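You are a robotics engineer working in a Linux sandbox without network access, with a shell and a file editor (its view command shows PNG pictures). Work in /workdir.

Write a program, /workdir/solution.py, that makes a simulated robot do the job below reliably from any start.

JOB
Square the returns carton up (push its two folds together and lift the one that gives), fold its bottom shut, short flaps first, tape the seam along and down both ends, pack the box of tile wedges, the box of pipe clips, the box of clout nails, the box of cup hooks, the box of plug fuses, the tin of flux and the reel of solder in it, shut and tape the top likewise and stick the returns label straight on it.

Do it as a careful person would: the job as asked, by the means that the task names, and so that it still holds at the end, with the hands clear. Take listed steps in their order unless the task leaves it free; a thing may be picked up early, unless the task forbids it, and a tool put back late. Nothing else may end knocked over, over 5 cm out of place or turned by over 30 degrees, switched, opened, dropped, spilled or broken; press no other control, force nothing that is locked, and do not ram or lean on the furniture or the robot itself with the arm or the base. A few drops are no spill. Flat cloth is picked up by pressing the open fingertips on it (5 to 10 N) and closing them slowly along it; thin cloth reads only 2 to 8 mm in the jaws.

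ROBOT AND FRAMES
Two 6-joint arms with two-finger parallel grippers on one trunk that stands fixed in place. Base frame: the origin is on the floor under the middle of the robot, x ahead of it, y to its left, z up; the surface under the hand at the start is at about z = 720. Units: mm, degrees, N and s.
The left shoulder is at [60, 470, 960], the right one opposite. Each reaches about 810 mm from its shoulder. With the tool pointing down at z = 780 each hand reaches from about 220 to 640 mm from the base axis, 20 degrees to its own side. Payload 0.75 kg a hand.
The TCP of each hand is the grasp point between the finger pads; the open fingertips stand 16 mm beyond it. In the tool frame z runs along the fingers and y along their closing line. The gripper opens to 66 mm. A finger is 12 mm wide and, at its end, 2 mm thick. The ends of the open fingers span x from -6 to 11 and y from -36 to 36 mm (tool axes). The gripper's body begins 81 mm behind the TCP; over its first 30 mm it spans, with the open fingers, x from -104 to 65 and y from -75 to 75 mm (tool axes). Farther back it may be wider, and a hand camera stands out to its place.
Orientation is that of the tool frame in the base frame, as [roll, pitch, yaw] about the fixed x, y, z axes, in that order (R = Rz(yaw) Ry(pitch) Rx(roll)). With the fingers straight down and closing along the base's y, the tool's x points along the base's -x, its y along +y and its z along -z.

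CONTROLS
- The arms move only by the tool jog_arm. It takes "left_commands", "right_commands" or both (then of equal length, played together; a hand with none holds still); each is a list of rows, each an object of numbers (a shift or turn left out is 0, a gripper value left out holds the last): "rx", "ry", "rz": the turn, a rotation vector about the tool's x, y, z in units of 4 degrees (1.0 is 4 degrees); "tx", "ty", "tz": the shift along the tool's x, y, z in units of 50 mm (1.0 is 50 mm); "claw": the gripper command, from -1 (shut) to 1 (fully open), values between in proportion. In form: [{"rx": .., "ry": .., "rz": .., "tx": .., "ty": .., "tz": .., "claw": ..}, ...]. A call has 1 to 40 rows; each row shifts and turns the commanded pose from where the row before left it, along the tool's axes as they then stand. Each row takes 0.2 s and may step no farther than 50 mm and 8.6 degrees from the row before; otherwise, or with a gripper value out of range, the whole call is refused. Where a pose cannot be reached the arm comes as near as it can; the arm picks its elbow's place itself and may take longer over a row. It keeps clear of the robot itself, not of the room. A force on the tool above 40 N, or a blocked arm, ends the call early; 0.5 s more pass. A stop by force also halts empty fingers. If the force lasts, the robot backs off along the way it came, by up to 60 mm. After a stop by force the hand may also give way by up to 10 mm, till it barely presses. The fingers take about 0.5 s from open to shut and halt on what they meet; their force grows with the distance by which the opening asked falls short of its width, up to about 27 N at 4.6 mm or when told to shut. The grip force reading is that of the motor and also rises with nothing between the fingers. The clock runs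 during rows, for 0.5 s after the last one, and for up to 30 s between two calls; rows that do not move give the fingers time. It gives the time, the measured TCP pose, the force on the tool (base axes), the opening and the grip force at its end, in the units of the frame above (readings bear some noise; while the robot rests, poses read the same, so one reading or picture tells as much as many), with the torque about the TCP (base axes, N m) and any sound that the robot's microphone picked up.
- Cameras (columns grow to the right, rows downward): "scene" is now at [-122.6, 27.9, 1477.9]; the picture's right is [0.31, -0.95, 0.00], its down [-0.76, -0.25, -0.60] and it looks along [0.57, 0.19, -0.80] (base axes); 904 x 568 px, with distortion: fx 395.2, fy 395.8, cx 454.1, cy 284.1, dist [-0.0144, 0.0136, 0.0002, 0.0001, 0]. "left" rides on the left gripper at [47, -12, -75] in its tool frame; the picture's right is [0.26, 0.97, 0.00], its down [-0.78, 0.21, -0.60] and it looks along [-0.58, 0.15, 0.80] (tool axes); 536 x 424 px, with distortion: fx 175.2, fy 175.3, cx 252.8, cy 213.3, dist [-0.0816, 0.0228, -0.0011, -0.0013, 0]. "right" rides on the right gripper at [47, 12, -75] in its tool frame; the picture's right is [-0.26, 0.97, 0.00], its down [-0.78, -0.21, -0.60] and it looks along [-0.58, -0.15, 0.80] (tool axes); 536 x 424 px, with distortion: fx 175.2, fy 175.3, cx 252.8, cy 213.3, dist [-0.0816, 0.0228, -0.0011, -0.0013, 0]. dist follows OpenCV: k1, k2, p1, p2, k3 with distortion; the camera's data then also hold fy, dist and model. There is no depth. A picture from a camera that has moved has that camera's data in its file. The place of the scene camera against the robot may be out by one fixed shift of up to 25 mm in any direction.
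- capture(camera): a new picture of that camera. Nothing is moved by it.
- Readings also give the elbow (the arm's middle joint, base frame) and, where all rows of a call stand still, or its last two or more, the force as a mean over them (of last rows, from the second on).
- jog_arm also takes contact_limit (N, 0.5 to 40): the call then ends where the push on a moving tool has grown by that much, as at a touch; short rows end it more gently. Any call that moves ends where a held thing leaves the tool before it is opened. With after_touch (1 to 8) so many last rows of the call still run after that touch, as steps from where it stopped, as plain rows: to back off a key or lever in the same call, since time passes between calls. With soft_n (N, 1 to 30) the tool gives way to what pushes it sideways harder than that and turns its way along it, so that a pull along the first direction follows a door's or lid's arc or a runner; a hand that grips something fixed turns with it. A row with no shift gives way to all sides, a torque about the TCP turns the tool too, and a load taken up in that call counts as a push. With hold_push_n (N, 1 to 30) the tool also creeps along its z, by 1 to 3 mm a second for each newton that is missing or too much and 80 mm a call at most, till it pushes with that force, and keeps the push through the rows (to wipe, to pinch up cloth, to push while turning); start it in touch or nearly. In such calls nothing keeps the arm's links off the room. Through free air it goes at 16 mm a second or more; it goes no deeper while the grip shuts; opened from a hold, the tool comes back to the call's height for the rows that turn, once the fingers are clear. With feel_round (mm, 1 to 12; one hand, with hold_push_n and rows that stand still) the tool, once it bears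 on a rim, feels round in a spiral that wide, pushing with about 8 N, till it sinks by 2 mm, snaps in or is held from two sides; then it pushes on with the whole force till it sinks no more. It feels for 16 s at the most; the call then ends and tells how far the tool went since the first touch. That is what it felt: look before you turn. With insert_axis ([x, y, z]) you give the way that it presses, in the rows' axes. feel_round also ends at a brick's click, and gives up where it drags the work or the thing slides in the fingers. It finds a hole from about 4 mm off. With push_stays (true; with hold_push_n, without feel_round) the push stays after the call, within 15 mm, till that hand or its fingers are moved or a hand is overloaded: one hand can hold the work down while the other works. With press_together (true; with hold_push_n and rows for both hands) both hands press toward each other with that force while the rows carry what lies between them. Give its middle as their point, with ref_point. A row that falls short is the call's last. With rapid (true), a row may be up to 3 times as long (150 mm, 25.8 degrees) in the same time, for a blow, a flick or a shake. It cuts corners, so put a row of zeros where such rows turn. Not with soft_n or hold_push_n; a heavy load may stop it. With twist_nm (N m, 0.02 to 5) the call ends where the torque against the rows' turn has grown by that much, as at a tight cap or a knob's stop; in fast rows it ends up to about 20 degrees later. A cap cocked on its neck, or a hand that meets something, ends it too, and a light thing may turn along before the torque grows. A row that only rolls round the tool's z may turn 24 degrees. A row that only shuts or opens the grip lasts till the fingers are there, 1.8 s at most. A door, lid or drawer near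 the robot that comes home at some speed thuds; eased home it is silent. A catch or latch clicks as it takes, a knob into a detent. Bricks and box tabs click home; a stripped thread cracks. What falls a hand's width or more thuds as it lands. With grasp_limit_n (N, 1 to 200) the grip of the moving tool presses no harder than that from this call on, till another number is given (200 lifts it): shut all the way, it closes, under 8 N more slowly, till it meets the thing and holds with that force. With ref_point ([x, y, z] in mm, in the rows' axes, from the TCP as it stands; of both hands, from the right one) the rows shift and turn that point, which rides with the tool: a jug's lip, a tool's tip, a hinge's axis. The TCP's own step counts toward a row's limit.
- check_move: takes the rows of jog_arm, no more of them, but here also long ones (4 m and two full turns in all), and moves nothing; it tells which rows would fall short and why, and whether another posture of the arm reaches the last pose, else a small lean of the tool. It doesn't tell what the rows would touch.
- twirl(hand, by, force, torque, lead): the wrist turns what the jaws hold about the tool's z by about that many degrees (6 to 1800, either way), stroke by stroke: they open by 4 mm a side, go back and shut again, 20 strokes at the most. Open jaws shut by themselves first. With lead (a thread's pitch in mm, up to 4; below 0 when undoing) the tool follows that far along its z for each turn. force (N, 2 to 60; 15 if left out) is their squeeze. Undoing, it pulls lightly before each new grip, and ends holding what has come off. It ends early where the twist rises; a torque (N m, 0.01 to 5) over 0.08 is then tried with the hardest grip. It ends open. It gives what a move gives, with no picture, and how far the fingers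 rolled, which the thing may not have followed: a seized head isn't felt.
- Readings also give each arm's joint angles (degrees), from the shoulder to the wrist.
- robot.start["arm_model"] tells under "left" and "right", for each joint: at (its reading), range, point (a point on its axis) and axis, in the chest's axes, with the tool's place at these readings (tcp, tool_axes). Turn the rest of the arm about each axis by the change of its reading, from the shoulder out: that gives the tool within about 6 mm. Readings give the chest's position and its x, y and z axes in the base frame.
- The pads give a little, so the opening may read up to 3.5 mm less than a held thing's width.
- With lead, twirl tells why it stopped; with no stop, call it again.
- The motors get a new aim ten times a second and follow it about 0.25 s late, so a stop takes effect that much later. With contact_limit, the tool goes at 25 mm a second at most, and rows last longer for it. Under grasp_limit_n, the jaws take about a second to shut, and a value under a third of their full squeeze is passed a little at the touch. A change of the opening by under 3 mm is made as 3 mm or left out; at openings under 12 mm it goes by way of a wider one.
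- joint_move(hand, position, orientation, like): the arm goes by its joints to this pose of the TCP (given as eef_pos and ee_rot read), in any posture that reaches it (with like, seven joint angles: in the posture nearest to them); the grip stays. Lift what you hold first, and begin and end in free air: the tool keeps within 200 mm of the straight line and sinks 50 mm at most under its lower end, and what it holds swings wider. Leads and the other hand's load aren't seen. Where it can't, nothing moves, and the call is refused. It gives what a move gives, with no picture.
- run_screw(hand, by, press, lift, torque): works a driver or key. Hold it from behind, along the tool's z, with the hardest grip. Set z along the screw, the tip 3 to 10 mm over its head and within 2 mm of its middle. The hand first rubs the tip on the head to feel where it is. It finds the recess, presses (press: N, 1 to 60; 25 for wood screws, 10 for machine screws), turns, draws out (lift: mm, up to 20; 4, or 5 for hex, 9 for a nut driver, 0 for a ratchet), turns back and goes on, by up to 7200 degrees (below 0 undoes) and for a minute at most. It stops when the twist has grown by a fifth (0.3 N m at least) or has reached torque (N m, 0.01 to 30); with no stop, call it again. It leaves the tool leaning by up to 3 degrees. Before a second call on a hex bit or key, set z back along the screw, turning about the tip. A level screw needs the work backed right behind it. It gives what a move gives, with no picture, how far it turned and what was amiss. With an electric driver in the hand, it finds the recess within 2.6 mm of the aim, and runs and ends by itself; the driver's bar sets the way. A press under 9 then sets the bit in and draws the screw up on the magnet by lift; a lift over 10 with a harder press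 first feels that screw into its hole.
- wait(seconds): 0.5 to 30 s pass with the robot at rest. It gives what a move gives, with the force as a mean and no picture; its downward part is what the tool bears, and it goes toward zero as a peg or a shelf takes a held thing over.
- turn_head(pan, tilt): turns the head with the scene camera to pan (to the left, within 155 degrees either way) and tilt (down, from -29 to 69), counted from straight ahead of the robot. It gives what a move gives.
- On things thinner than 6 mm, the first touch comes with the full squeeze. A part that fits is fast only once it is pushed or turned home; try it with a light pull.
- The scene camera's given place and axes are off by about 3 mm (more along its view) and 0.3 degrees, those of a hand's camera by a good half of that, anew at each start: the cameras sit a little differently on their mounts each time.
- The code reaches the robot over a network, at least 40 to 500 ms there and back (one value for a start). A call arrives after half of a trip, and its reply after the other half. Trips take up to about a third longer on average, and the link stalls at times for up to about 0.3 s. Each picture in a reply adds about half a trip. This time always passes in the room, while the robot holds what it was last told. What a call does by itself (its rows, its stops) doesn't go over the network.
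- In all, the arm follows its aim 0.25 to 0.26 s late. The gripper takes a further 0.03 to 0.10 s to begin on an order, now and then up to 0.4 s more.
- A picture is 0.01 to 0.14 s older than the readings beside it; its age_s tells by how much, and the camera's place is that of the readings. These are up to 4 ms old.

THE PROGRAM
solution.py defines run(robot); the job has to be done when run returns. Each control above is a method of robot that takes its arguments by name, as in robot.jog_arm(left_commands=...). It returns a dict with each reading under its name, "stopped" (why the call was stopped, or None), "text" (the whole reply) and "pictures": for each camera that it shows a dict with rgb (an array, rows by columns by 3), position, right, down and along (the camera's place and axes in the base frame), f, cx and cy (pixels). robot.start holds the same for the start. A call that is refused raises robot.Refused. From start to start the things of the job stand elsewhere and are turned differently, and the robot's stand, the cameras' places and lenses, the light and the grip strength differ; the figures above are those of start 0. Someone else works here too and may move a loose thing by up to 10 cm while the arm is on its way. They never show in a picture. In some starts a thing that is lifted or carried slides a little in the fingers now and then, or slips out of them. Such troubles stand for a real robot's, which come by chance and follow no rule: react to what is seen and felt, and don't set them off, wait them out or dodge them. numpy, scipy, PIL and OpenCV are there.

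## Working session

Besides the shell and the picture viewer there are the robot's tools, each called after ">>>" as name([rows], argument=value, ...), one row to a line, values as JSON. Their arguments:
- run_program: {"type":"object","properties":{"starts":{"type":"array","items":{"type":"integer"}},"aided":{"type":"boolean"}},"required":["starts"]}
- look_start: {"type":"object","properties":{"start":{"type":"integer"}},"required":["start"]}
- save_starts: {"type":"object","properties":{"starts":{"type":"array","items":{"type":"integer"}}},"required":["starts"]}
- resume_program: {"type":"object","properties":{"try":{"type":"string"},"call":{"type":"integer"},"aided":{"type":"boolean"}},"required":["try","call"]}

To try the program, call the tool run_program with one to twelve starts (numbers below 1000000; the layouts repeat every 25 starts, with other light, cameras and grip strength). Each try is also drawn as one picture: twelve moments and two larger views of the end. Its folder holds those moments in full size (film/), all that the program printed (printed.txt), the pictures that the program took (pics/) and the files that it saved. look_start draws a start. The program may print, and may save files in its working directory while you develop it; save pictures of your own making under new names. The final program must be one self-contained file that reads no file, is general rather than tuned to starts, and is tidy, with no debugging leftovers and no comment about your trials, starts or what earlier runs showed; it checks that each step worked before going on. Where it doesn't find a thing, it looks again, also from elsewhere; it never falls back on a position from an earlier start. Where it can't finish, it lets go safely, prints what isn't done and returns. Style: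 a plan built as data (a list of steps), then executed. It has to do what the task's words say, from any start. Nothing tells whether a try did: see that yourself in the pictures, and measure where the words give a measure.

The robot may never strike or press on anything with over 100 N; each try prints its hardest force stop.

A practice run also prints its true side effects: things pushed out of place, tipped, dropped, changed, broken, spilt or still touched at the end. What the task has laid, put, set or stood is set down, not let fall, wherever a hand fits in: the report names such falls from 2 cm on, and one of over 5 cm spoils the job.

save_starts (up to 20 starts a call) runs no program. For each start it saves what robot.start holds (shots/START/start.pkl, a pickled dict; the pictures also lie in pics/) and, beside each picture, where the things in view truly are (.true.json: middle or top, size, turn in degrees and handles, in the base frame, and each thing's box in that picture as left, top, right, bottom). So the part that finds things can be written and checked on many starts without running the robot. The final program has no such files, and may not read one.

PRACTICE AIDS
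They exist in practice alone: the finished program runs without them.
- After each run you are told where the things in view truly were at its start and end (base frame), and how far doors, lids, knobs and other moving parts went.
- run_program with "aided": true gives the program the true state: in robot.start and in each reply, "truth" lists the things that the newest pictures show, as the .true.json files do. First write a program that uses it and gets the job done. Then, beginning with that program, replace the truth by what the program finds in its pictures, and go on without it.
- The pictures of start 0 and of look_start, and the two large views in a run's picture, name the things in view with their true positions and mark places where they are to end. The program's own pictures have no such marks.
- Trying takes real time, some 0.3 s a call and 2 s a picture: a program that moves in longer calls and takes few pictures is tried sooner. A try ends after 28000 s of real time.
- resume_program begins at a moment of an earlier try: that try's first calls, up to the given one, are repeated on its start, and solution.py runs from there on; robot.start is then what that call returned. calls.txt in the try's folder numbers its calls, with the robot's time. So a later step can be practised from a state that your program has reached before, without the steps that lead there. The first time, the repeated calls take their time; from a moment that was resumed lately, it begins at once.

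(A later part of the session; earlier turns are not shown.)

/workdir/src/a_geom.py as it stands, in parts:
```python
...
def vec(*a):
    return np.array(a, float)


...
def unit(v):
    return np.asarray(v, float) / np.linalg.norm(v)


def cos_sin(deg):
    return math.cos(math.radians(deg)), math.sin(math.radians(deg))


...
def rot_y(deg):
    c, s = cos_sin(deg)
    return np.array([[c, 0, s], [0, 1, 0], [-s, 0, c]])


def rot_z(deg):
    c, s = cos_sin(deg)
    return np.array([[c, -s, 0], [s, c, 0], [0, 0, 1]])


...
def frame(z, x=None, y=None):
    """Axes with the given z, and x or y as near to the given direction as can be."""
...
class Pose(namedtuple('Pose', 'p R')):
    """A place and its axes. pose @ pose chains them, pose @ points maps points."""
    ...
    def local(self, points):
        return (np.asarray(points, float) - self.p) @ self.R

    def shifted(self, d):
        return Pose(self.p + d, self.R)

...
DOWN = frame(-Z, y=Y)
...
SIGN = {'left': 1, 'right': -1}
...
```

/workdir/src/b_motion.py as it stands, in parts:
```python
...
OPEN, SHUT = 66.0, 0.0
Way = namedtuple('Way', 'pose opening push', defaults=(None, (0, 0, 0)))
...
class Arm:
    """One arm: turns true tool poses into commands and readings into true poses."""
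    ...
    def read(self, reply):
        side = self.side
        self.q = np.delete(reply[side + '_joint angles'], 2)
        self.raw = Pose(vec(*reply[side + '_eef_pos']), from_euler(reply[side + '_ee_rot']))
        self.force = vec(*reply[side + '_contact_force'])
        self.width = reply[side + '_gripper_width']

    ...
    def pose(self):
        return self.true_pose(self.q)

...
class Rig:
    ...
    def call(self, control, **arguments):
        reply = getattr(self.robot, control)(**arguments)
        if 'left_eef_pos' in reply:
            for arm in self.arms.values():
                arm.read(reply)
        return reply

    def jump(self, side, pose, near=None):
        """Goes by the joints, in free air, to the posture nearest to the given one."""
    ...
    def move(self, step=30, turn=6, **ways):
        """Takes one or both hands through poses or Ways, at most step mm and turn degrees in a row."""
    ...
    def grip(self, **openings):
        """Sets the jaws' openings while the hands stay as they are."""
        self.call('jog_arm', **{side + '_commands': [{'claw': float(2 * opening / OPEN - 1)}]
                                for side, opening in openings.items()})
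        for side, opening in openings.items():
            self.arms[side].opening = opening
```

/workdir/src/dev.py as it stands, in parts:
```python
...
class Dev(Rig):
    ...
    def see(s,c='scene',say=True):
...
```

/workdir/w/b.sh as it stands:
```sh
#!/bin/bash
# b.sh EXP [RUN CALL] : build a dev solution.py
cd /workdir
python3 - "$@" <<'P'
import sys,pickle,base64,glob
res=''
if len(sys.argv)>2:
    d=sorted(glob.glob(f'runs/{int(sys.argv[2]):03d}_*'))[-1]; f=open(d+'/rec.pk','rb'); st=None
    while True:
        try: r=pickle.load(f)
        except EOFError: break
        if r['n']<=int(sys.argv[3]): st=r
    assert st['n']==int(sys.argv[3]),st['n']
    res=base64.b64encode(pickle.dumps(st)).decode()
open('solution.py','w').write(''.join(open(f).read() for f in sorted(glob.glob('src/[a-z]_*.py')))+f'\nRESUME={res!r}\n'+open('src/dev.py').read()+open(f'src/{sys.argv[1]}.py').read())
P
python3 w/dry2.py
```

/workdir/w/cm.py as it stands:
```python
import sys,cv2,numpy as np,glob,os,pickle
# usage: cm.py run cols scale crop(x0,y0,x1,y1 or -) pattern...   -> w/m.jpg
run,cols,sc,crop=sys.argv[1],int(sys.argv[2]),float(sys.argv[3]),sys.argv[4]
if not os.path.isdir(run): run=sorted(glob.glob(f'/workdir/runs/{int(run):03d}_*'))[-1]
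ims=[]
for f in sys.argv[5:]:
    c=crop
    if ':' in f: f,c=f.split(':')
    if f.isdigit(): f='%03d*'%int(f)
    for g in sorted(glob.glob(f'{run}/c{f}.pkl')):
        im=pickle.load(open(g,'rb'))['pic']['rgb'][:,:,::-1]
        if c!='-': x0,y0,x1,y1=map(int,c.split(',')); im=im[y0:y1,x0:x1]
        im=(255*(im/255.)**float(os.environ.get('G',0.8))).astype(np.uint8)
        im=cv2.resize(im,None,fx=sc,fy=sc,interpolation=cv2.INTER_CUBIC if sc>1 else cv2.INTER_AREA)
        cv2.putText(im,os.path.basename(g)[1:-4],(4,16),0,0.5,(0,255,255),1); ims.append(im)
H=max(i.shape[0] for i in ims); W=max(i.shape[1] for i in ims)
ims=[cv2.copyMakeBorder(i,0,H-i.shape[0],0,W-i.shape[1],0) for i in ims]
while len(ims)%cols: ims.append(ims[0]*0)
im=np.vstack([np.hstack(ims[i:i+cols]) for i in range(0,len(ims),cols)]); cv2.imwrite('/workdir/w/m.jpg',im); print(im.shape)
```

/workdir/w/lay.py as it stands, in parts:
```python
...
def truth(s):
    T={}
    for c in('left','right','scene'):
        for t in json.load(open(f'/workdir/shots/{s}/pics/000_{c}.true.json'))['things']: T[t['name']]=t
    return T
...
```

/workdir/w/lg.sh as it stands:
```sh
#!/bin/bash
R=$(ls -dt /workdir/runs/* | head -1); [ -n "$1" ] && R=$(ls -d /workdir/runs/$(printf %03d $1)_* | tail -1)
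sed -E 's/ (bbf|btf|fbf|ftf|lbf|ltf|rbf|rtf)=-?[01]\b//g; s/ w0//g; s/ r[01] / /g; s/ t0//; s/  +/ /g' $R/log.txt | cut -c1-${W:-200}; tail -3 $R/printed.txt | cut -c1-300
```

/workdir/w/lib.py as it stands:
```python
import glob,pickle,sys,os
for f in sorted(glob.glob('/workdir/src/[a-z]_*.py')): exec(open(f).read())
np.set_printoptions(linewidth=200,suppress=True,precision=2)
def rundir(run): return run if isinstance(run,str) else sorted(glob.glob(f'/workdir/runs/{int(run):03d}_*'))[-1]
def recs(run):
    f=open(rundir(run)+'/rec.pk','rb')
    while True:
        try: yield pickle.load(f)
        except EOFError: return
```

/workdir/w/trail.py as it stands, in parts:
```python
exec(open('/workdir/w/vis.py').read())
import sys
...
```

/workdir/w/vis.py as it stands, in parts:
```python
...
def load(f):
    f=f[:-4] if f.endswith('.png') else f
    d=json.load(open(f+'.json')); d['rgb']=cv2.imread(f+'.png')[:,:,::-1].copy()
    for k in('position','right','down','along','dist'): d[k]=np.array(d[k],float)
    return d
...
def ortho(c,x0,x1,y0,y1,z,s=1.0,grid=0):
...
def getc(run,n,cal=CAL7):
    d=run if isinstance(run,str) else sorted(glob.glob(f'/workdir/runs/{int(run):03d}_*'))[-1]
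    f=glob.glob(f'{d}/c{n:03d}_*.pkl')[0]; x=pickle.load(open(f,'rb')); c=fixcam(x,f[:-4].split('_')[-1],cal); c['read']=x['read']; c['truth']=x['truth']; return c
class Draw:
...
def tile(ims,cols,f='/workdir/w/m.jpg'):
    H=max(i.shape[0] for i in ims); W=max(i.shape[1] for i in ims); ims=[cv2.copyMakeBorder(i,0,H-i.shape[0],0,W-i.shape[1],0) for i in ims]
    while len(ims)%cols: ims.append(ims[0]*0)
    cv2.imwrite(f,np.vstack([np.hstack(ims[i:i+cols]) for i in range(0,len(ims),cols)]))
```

View /workdir/w/m.png

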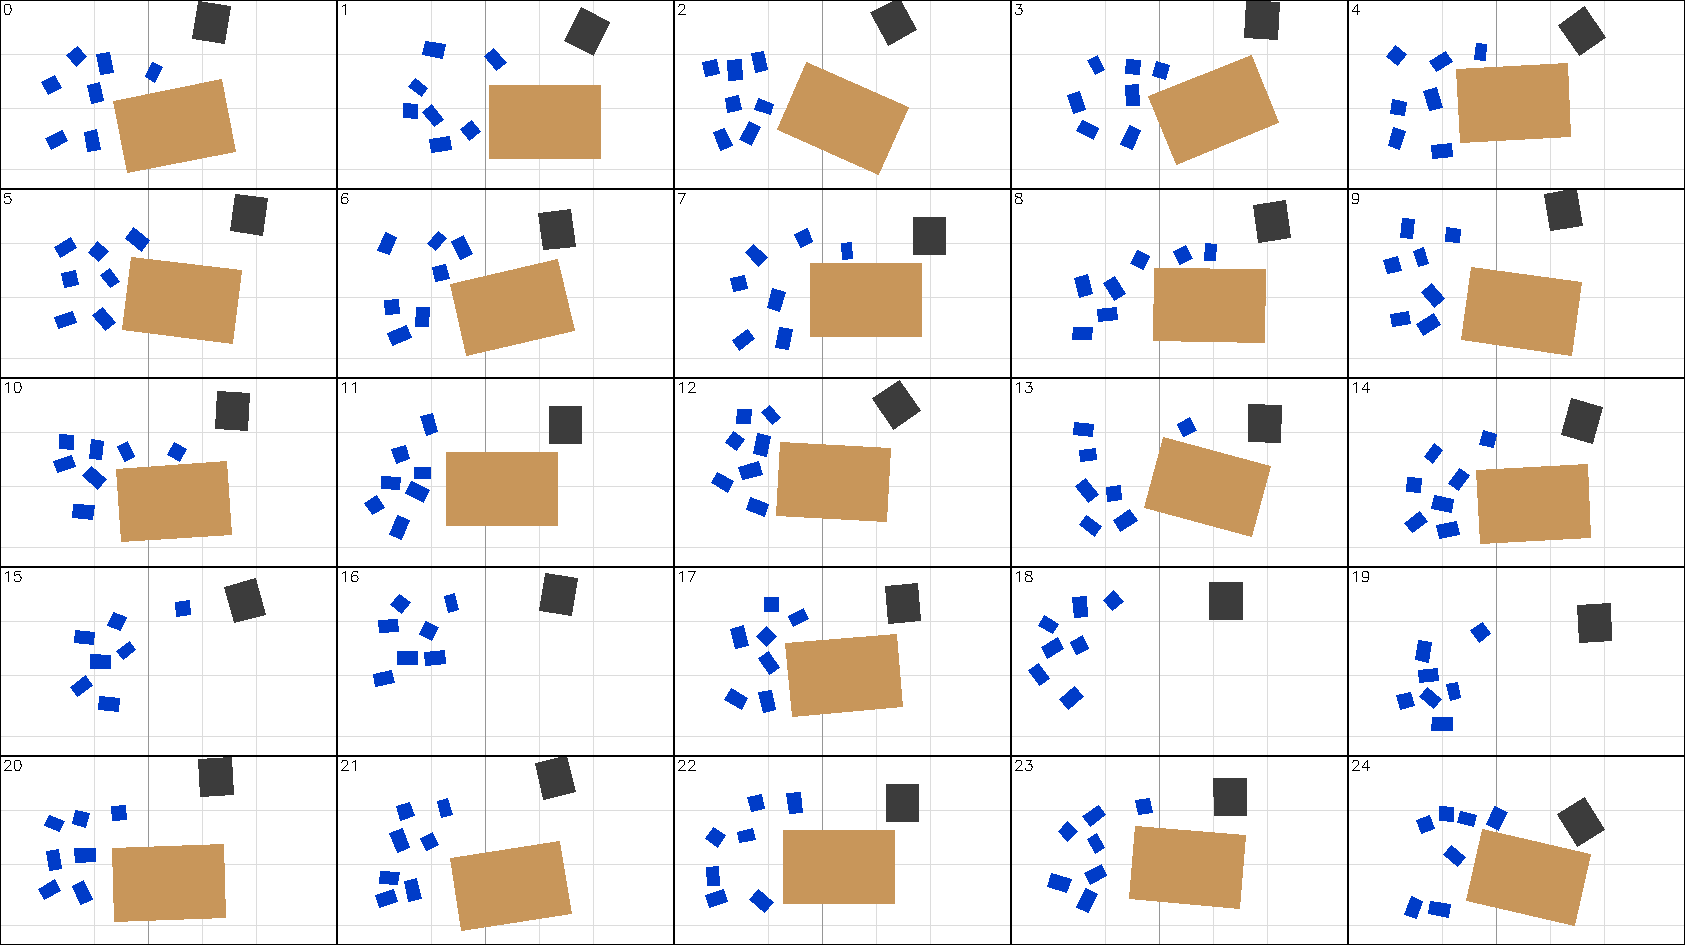

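```bash
cd /workdir; python3 - <<'P'
exec(open('/workdir/w/lay.py').read().split("if __name__")[0])
import collections
C=collections.Counter()
for s in range(25):
    T=truth(s); C.update(T.keys())
print(C)
for r in recs(19): T=r['T']
for n,t in T.items():
    if 'carton' not in n and n.split()[0] not in('box','tin','reel'): print(t)
P
python3 - <<'P'
exec(open('/workdir/w/vis.py').read())
ims=[]
for s in range(25):
    c=load(f'/workdir/shots/{s}/pics/000_scene.png'); im=ortho(c,100,800,-800,500,745,0.26,200); cv2.putText(im,str(s),(2,30),0,0.6,(0,0,255),2); ims.append(im)
tile(ims,5)
P
```

```text
Counter({'box of tile wedges': 25, 'returns carton inside': 25, 'box of pipe clips': 25, 'box of clout nails': 25, 'box of cup hooks': 25, 'box of plug fuses': 25, 'tin of flux': 25, 'reel of solder': 25, 'returns label': 25, 'returns carton left wall': 25, 'returns carton back wall': 25, 'returns carton front bottom flap': 24, 'returns carton left bottom flap': 23, 'returns carton': 21, 'returns carton back bottom flap': 20, 'returns carton left top flap': 14, 'returns carton front top flap': 14, 'returns carton back top flap': 9})
{'name': 'returns label', 'centre': [615.0, -395.0, 795.0], 'size': [76.0, 114.0, 0.0], 'yaw': -90.0, 'tilt': 0, 'foot_top_z': [794.0, 796.0], 'seen': 47}
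```

View /workdir/w/m.jpg

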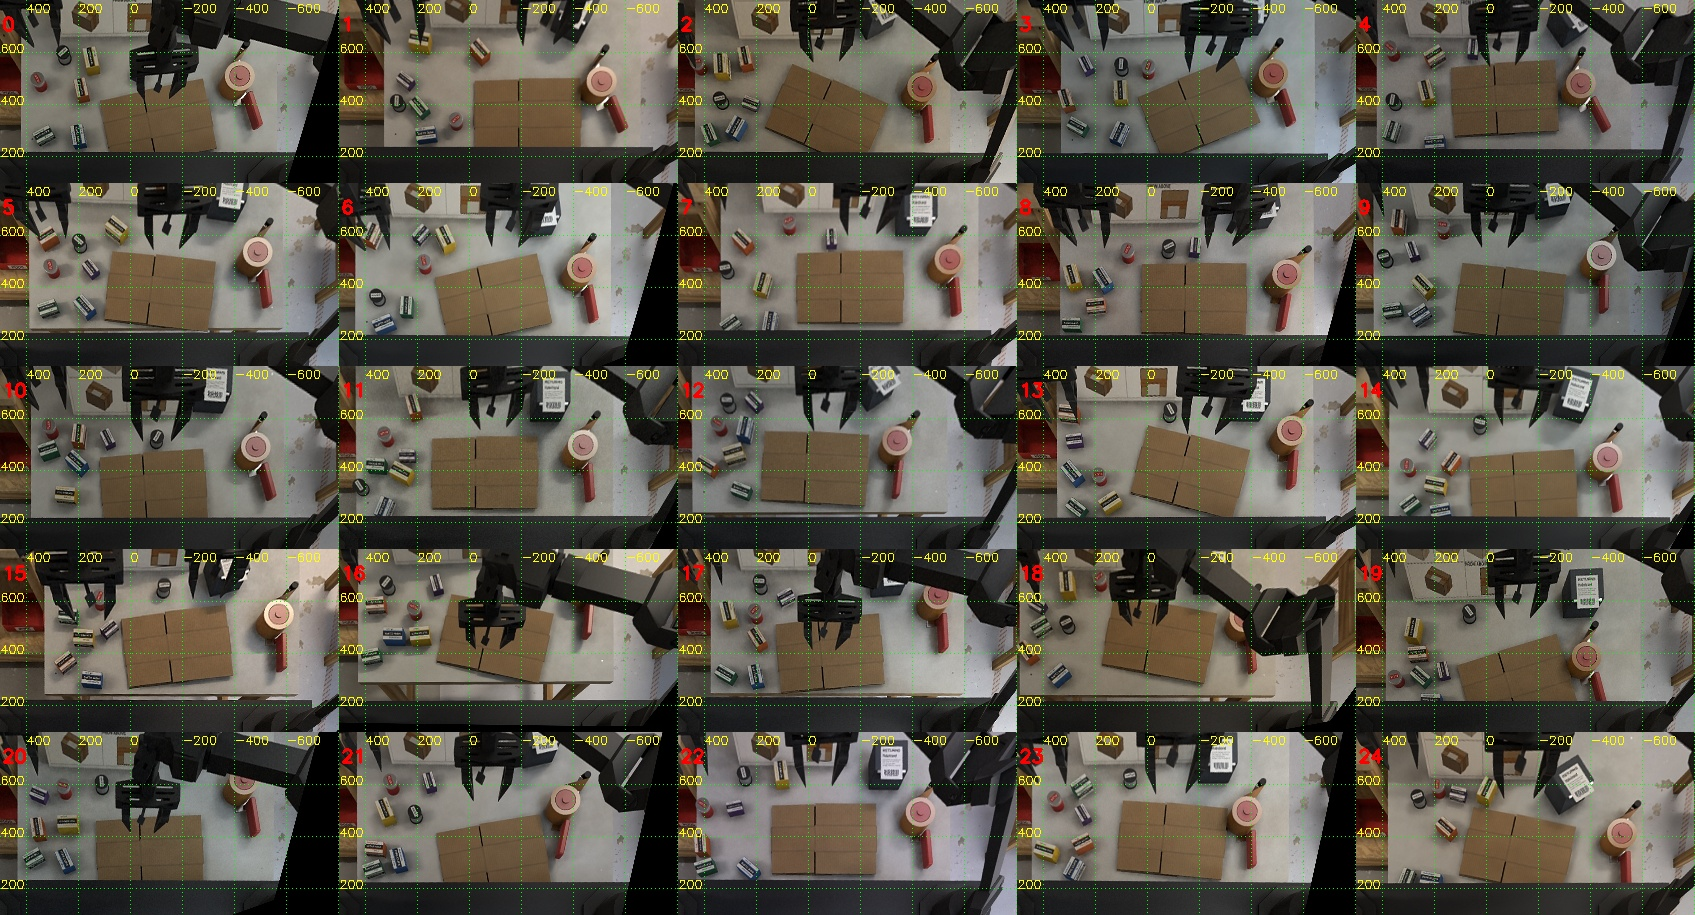

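```bash
cd /workdir
cat src/e5.py | head -40; W=220 w/lg.sh 17 | head -24
```

```text
def cs(a): return np.cos(np.radians(a)),np.sin(np.radians(a))
tip=lambda p,R: V(*p)-R[:,2]*16
def gunrel(beta,ug):
    c,s=cs(beta); A=np.column_stack([(-c,0,s),(0,1,0),(-s,0,-c)])
    return V(0,0,10)-A@V(ug,0,-6),A
def run(robot):
    b=Bot(robot)
    b.jm('left',(300,450,1000),DOWN); b.jm('right',(300,-450,1000),DOWN)
    b.call('turn_head',pan=-20,tilt=50)
    UG=55; o,A=gunrel(25,UG)
    def tool(P,G,pt=(0,0,0)):
        R=G@A.T; return V(*P)-G@V(*pt)-R@o,R
    H=V(332,-548,749); G0=Rz(5)
    p,R=tool(H,G0)
    b.go('right',p+V(0,0,80),R); b.go('right',p,R,claw=0.5); b.settle('right',p,R); b.see('right'); b.grip('right',-1); b.see('right'); b.see()
    N=V(240,-34,-29); P=H+G0@N
    b.play({'right':b.path('right',[tool(P,G0@Ry(a),N) for a in range(5,26,5)],step=10)},'pitch'); b.see('right'); b.see()
    b.by('right',(0,0,100),step=15); b.see('right'); b.see()
    o,A=gunrel(34,UG)
    RO=V(235,-34,0)
    def Gd(e):
        c,s=cs(e); u=V(c,0,-s); w=V(0,-1,0); return np.column_stack([u,np.cross(w,u),w])
    b.go('right',*tool((450,-300,900),Gd(70),RO)); b.see('right'); b.see()
    b.call('turn_head',pan=-45,tilt=35); cam=b.cap('scene')
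    w=-cam['along']; u=-cam['right']*0.9+cam['down']*0.4; 
    try:
        for sg in (-1,):
            w_=unit(sg*w); u_=unit(u-w_*(u@w_)); G=np.column_stack([u_,np.cross(w_,u_),w_])
            p,R=tool(cam['position']+cam['along']*330,G,RO); b.say(p,ik('right',p,R))
    except Exception as e: b.say(e)
    # left camera looks at the nose
    P=V(430,-120,950)
    b.go('right',*tool(P,Gd(70),RO))
    for d,az in ((120,0),(90,0),(100,40),(100,-40)):
        z=Rz(az)@V(0,-1,0); R=frame(z,x=(0,0,1)); p=P+V(-10,0,15)-z*(d-20)-R@V(47,-12,0)
        try: b.go('left',p,R); b.see('left')
        except Unreachable as e: b.say(e)
    b.call('turn_head',pan=-10,tilt=50)
    b.go('left',(380,50,900),DOWN); b.go('left',(390,-20,770),DOWN,claw=-1); b.go('left',(390,-20,730),DOWN,step=8)
    b.go('right',*tool((500,-260,790),Gd(60),RO)); b.see(); b.see('left')
1 jm L 300,449,996 e 0,-1,-4 F 3,0,1 w 66 | q 5,-20,123,0,78,5 r 0,1,0 T -0.0 0.1 0.1
2 jm R 300,-449,996 e 0,1,-4 F 4,1,1 w 66 | q 5,-20,123,0,78,5 r 0,1,0 T 0.0 0.1 -0.0
4 go R 383,-542,832 e 1,1,0 F 0,0,2 w 66 | q -18,3,141,37,16,-58 r 0,0,1 T 0.0 0.0 0.0
5 go R 381,-543,750 e -2,1,-2 F -1,0,2 w 50 | q -19,21,142,121,11,-143 r 0,0,0 T -0.1 0.1 0.0
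6 settle R 379,-543,749 e -5,2,-5 F -1,0,0 w 50 | q -19,21,142,120,11,-142 r 0,1,0 T 0.1 -0.1 0.0
7 settle R 380,-543,750 e -7,3,-7 F -1,0,-2 w 50 | q -19,21,142,119,11,-141 r 0,2,0 T -0.0 0.0 -0.1
8 cap right 
 C [390.0, -75.0, 722.0] y-90.0 bw=178 gun [424.0, -522.0, 749.0] y5.0 t0 h[[332.0, -547.0, 749.0]] rw=2
9 grip R 381,-544,750 e -7,1,-6 F -1,-1,0 w 22 | q -19,21,142,120,11,-142 r 0,1,0 T 0.1 -0.0 0.0
10 cap right 
 C [390.0, -75.0, 722.0] y-90.0 bw=178 gun [423.0, -511.0, 749.0] y5.0 t0 h[[331.0, -536.0, 749.0]] rw=2
11 cap scene 
 C [390.0, -75.0, 722.0] y-90.0 bw=178 gun [423.0, -511.0, 749.0] y5.0 t0 h[[331.0, -536.0, 749.0]] rw=2
12 pitch R 379,-543,756 e -35,-2,-74 F 0,-1,-2 w 22 | q -18,19,140,74,8,-94 r 2,-20,-1 T -0.1 -0.3 -0.1
13 cap right 
 C [390.0, -75.0, 722.0] y-90.0 bw=178 gun [418.0, -511.0, 753.0] y6.0 t1 h[[327.0, -537.0, 754.0]] rw=2
14 cap scene 
 C [390.0, -75.0, 722.0] y-90.0 bw=178 gun [418.0, -511.0, 753.0] y6.0 t1 h[[327.0, -538.0, 755.0]] rw=2
15 go R 345,-543,848 e -69,-2,-81 F 3,-1,-6 w 22 | q -20,-4,144,23,24,-45 r 2,-20,0 T -0.1 0.2 -0.0
16 cap right 
 C [390.0, -75.0, 722.0] y-90.0 bw=178 gun [382.0, -515.0, 842.0] y6.0 t3 h[[291.0, -543.0, 846.0]] rw=2
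17 cap scene 
 C [390.0, -75.0, 722.0] y-90.0 bw=178 gun [382.0, -515.0, 842.0] y6.0 t3 h[[291.0, -543.0, 847.0]] rw=2
18 go R 291,-314,1006 e -127,-12,-80 F 3,0,-4 w 22 | q -4,-28,151,77,63,19 r 1,-19,1 T 0.0 0.3 0.1
```

```bash
cd /workdir; cat > src/e9.py <<'P'
ROLLER=vec(235,-34,0)
def gun_at(p,e,T=180):
    c,s=cos_sin(e); t=rot_z(T)@X; u=-(t*c+Z*s); v=-t*s+Z*c; R=np.column_stack([u,v,np.cross(u,v)])
    return Pose(vec(*p)-R@ROLLER,R)
def lookat(b,side,P,z,d,x=Z):
    z=unit(z); cam=vec(-.58,.15*SIGN[side],.8); cam=unit(cam+vec(-.3,0,-.2))
    R=frame(z,x=x)@frame(cam,x=X).T
    return Pose(vec(*P)-z*d-R@vec(47,-12*SIGN[side],-75),R)
def experiment(b):
    b.jump('left',Pose(vec(330,350,950),DOWN)); b.jump('right',Pose(vec(330,-450,950),DOWN))
    b.call('turn_head',pan=-15,tilt=50)
    G0=Pose(vec(332,-548,749),rot_z(5)); HOLD=Pose(vec(55,0,-2),rot_y(-25)@DOWN)
    P=G0@HOLD
    b.move(right=Way(P.shifted(80*Z),50)); b.move(step=15,right=P); b.see('right'); b.grip(right=SHUT); b.see('right')
    W=lambda pose,F=0: Way(pose@HOLD,None,vec(0,0,4.5-F))
    b.move(step=15,right=[W(G0),W(G0.shifted(150*Z))]); b.see('right')
    b.move(right=W(gun_at((500,-220,850),70))); b.see('right'); b.see()
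    b.jump('left',lookat(b,'left',(480,-220,800),(0,-1,-.5),220,x=-Z)); b.see('left')
    top=733+12
    b.move(step=15,right=W(gun_at((510,-220,top+15),70))); b.see('left')
    b.move(step=5,right=[W(gun_at((510,-220,top),70),5)]); b.see('left'); b.see('right')
    for x in(480,440,380):
        b.move(step=8,right=[W(gun_at((x,-220,top),70),5)]); b.see('left'); b.see('right')
    b.see()
    b.move(step=8,right=[W(gun_at((370,-220,top+15),90),1)]); b.see('left'); b.see('right')
    for e in(110,125,140):
        b.move(step=20,right=[W(gun_at((370,-220,top+25),e),1)]); b.see('left'); b.see('right')
    b.see()
P
w/b.sh e9
```

```text
7 grip R 389,-544,749 e 2,-1,2 r1 F 0,1,0 w66
   [8r]
9  R 394,-547,912 e 8,-4,15 r3 F 0,1,0 w66
   [10r]
11  R 474,-215,1046 e 4,3,16 r2 F 0,1,0 w66
   [12r]
   [13s]
Traceback (most recent call last):
  File "<string>", line 398, in run
  File "<string>", line 417, in experiment
  File "<string>", line 385, in jump
  File "<string>", line 277, in jump
sol.OutOfReach: the left hand cannot reach [473. -81. 831.]

   [14s]
```

```bash
cd /workdir; sed -i "s|b.jump('left',lookat(b,'left',(480,-220,800),(0,-1,-.5),220,x=-Z))|b.jump('left',Pose(vec(440,-90,775),frame((0.1,-.5,-.85),x=Y)))|" src/e9.py; w/b.sh e9
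```

```text
dry ok
```

>>> run_program(starts=[7], aided=true)

```text
start 7: the program ran to its end; ended at 47 s after 43 calls; force stops 0; side effects: returns gun is still touched; picture: runs/022_start7/film.png
truly, at the start (base frame, mm): returns carton middle [390.0, -75.0, 722.0], turned -90.0 degrees; box of tile wedges middle [391.0, 173.0, 738.0], turned -16.0 degrees; returns carton inside top [345.0, -75.0, 808.0], turned -90.0 degrees; box of pipe clips middle [247.0, 144.0, 737.0], turned -10.0 degrees; box of clout nails middle [556.0, 247.0, 736.0], turned 45.0 degrees; box of cup hooks middle [244.0, 295.0, 734.0], turned -54.0 degrees; box of plug fuses middle [572.0, -89.0, 731.0], turned -177.0 degrees; tin of flux middle [621.0, 72.0, 737.0], turned -66.0 degrees; reel of solder middle [452.0, 312.0, 734.0], turned -78.0 degrees; returns label middle [615.0, -395.0, 795.0], turned -90.0 degrees; returns carton front bottom flap middle [296.0, -75.0, 722.0], turned to 0.0 degrees (shut 90.0, open 0.0); returns carton left bottom flap middle [300.0, -40.0, 729.0], turned to 0.0 degrees (shut 90.0, open 0.0); returns carton left wall middle [390.0, -40.0, 729.0], turned to 2.0 degrees (shut 90.0, open 0.0); returns carton back bottom flap middle [296.0, -245.0, 732.0], turned to 0.0 degrees (shut 90.0, open 0.0); returns carton back wall middle [390.0, -245.0, 732.0], turned to 178.0 degrees (shut 90.0, open 0.0); returns carton left top flap middle [480.0, -40.0, 729.0], turned to 0.0 degrees (shut 90.0, open 0.0)
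truly, at the end (base frame, mm): box of tile wedges middle [391.0, 173.0, 738.0], turned -16.0 degrees; returns carton inside top [345.0, -75.0, 808.0], turned -90.0 degrees; box of pipe clips middle [247.0, 144.0, 737.0], turned -10.0 degrees; box of clout nails middle [556.0, 247.0, 736.0], turned 45.0 degrees; box of cup hooks middle [244.0, 295.0, 734.0], turned -54.0 degrees; box of plug fuses middle [572.0, -89.0, 731.0], turned -177.0 degrees; tin of flux middle [621.0, 72.0, 737.0], turned -66.0 degrees; reel of solder middle [452.0, 312.0, 734.0], turned -78.0 degrees; returns label middle [615.0, -395.0, 795.0], turned -90.0 degrees; red tape gun middle [525.0, -211.0, 836.0], turned 179.0 degrees; returns carton front top flap middle [484.0, -75.0, 722.0], turned to 0.0 degrees (shut 90.0, open 0.0); returns carton left top flap middle [480.0, -40.0, 729.0], turned to 0.0 degrees (shut 90.0, open 0.0); returns carton left wall middle [390.0, -40.0, 729.0], turned to 2.0 degrees (shut 90.0, open 0.0); returns carton back top flap middle [484.0, -245.0, 732.0], turned to 0.0 degrees (shut 90.0, open 0.0); returns carton front bottom flap middle [296.0, -75.0, 722.0], turned to 0.0 degrees (shut 90.0, open 0.0); returns carton left bottom flap middle [300.0, -40.0, 729.0], turned to 0.0 degrees (shut 90.0, open 0.0)
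truly, parts that move: returns carton front bottom flap turns from 90 (shut) to 0 (open) degrees: 0 at the start, 0 to 0 on the way, 0 at the end; returns carton left bottom flap turns from 90 (shut) to 0 (open) degrees: 0 at the start, 0 to 0 on the way, 0 at the end; returns carton left wall turns from 90 (shut) to 0 (open) degrees: 2 at the start, 2 to 2 on the way, 2 at the end; returns carton back bottom flap turns from 90 (shut) to 0 (open) degrees: 0 at the start, 0 to 0 on the way, 0 at the end; returns carton back wall turns from 90 (shut) to 0 (open) degrees: 178 at the start, 178 to 178 on the way, 178 at the end; returns carton left top flap turns from 90 (shut) to 0 (open) degrees: 0 at the start, 0 to 0 on the way, 0 at the end; returns carton back top flap turns from 90 (shut) to 0 (open) degrees: 0 at the start, 0 to 0 on the way, 0 at the end; returns carton right wall turns from 90 (shut) to 0 (open) degrees: 2 at the start, 2 to 2 on the way, 2 at the end
```

```bash
cd /workdir; w/lg.sh | sed -E 's/C 390,-75,722 y-90//; s/ (bw=178|lw=2|rw=2)//g' | grep -v '^ \[[0-9]*[lrs]\] *$'; python3 w/cm.py 22 3 1.1 - '*left'
```

```text
1 jump L 330,349,950 e 0,-1,0 F 3,-1,0 w66
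2 jump R 329,-450,950 e -1,0,0 F 4,0,0 w66
4 R 386,-543,827 e -1,0,0 F 1,0,1 w50
5 R 384,-543,746 e -3,0,-1 F -3,1,3 w50
7 grip R 385,-544,746 e -1,0,-1 F -2,0,2 w22
9 R 386,-544,897 e -1,-1,0 F 1,0,-8 w22
11 R 469,-219,1032 e -1,-1,1 F -4,-1,-4 w22
 [12r]  gun 501,-213,1014 t91 h453,-213,1096
 [13s]  gun 502,-213,1014 t91 h454,-213,1096
14 jump L 438,-91,775 e -2,-1,0 F -4,6,2 w66
 [15l] gun 502,-212,1014 t91 h454,-213,1096
16 R 480,-217,943 e 0,1,2 F 0,0,-3 w22
 [17l] gun 514,-212,924 t91 h466,-213,1007
18 R 479,-219,920 e -1,-1,-6 r2 F 0,0,-2 w22
 [19l] gun 512,-214,902 t90 h465,-214,985
 [20r] gun 512,-214,902 t90 h465,-214,985
21 R 448,-218,920 e -3,0,-6 r2 F 4,1,-7 w22
 [22l] gun 480,-213,901 t90 h434,-212,984
 [23r] gun 480,-213,901 t90 h434,-212,984
24 R 407,-218,919 e -4,0,-7 r2 F 4,0,-8 w22
 [25l] gun 440,-212,901 t90 h393,-213,983
 [26r] gun 440,-212,901 t90 h393,-213,983
27 R 350,-219,919 e 0,-1,-7 r2 F 4,0,-8 w22
 [28l] gun 383,-213,899 t90 h336,-213,982
 [29r] gun 383,-213,899 t90 h336,-213,982
 [30s] gun 382,-213,899 t90 h336,-213,982
31 R 404,-218,940 e 0,0,0 F -4,-1,-3 w22
 [32l] gun 428,-213,914 t90 h410,-213,1007
 [33r] gun 428,-213,914 t90 h410,-213,1007
34 R 463,-218,927 e 0,0,0 F -4,0,-3 w22
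 [35l] gun 474,-211,898 t91 h490,-212,992
 [36r] gun 474,-211,898 t91 h490,-212,992
37 R 501,-219,899 e 0,-1,1 F -5,-1,-3 w22
 [38l] gun 504,-212,869 t90 h542,-213,956
 [39r] gun 504,-212,869 t90 h542,-213,956
40 R 531,-218,862 e 1,0,3 F -5,0,-2 w22
 [41l] gun 525,-211,836 t91 h584,-212,910
 [42r] gun 525,-211,836 t91 h584,-212,910
 [43s] gun 525,-211,836 t91 h584,-212,910
(1864, 1770, 3)
```

View /workdir/w/m.jpg

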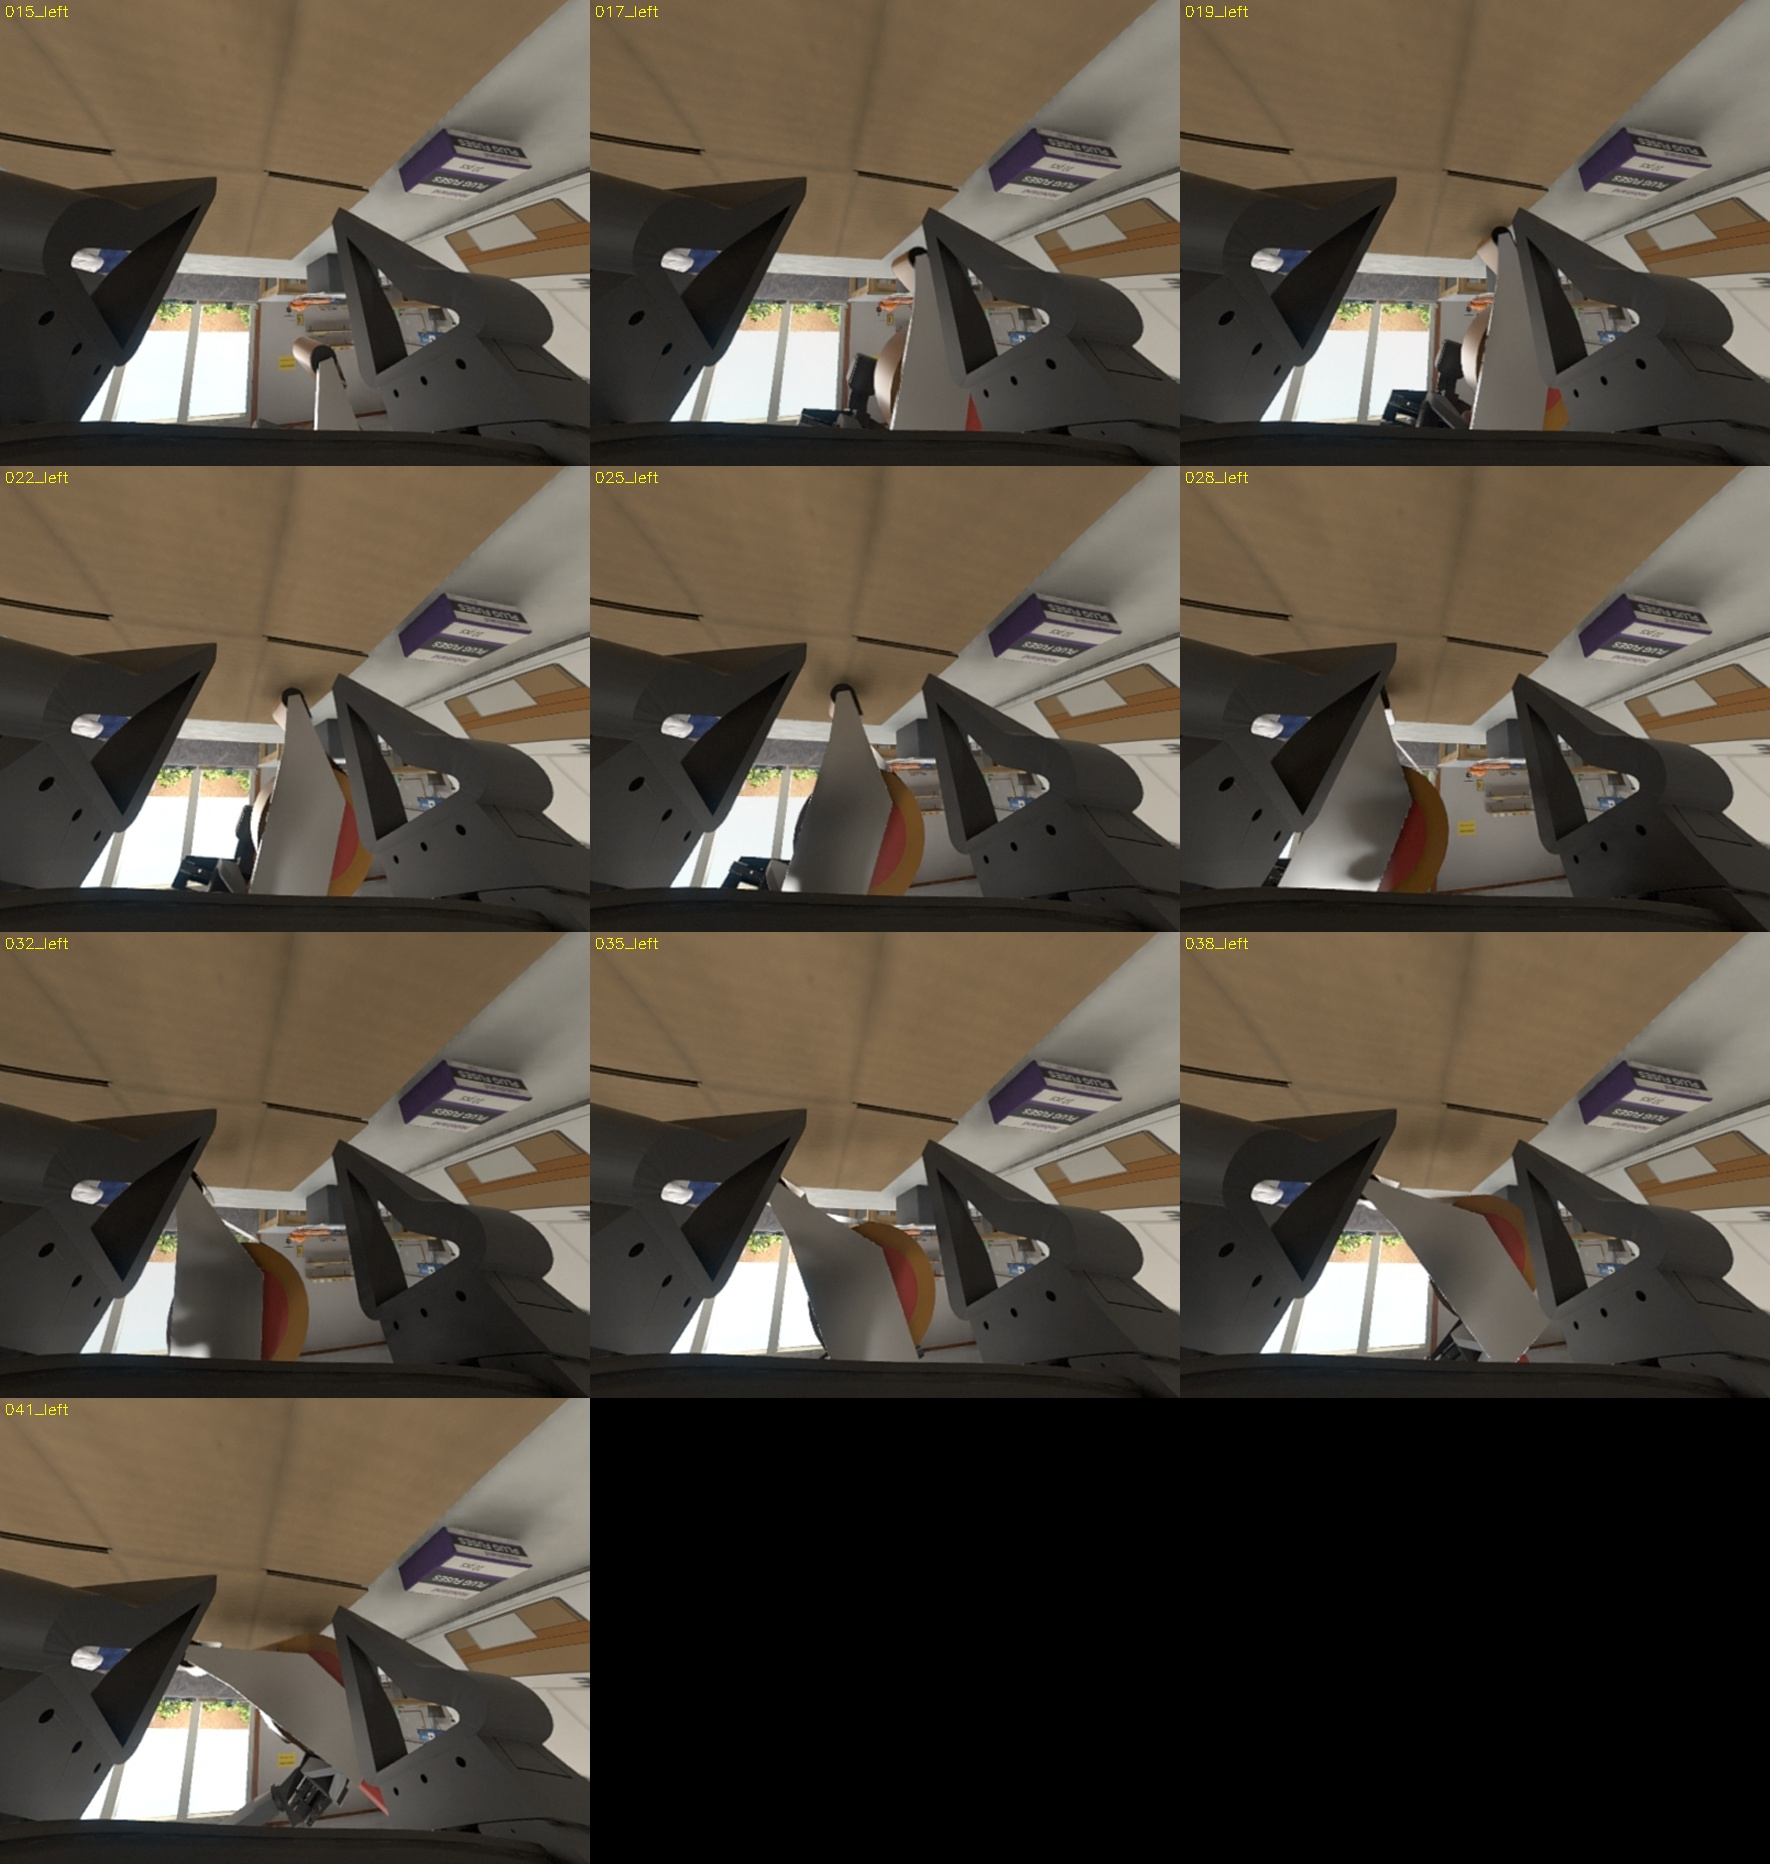

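```bash
cd /workdir; python3 - <<'P'
exec(open('w/lib.py').read())
for r in recs(22):
    g=r['T'].get('red tape gun')
    if g and g['seen']==r['n'] and r['n'] in(6,8,10,12,17,20,23,29,33,39,42):
        a=Arm('right'); a.__dict__.update(r['arms']['right']); P=a.pose@Pose(vec(0,0,0),(rot_y(-25)@DOWN).T)
        print(r['n'],P.local(g['handles'][0]),P.local(g['centre']),g['yaw'],g['tilt'],a.q.round(),a.width)
print(g)
P
python3 - <<'P'
exec(open('/workdir/w/vis.py').read())
ims=[Draw(getc(22,n),1).im[:300,80:480] for n in (6,8,10,20)]
ims=[cv2.resize(i,None,fx=1.6,fy=1.6,interpolation=cv2.INTER_CUBIC) for i in ims]
tile(ims,2)
P
```

```text
6 [-52.54  -0.61   2.88] [41.3  16.17  3.73] 5.0 0 [ -19.   22.  140.  125.   11. -145.] 50.0
8 [-53.33   2.11   2.72] [40.38 18.17  3.12] 4.0 0 [ -19.   22.  140.  127.   11. -147.] 21.5
10 [-54.94   2.83   2.53] [38.91 19.55  3.6 ] 5.0 0 [-19.  -8. 135.  22.  30. -40.] 21.5
12 [-65.89   6.12  -5.81] [27.37 24.28 -5.92] 2.0 91 [  9.  11. 104.  79.  63.  48.] 21.8
17 [-65.31   7.8   -4.92] [28.9  25.65 -5.25] 2.0 91 [  9.  22. 107.  86.  61.  32.] 21.8
20 [-66.15   7.2   -4.53] [27.43 25.62 -5.24] 0.0 90 [  9.  24. 108.  88.  60.  30.] 21.8
23 [-65.42   7.34  -5.53] [27.85 24.82 -5.34] 0.0 90 [ 10.  20. 116.  90.  59.  26.] 21.8
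29 [-64.21   6.63  -5.03] [29.4  24.96 -5.86] 0.0 90 [ 14.   8. 137.  98.  57.  16.] 21.8
33 [-66.88   5.01  -5.14] [25.97 23.77 -5.74] 88.0 90 [ 11.  15. 118.  82.  64.  50.] 21.8
39 [-70.27   1.26  -5.55] [23.   18.98 -6.79] 179.0 90 [ 7. 42. 81. 73. 83. 90.] 21.8
42 [-71.23  -1.34  -5.76] [21.79 16.1  -6.72] 179.0 91 [  7.  56.  64.  74.  91. 107.] 21.8
{'name': 'red tape gun', 'centre': [525.0, -211.0, 836.0], 'size': [307.0, 125.0, 58.0], 'yaw': 179.0, 'tilt': 91, 'foot_top_z': [687.0, 984.0], 'handles': [[584.0, -212.0, 910.0]], 'seen': 43}
```

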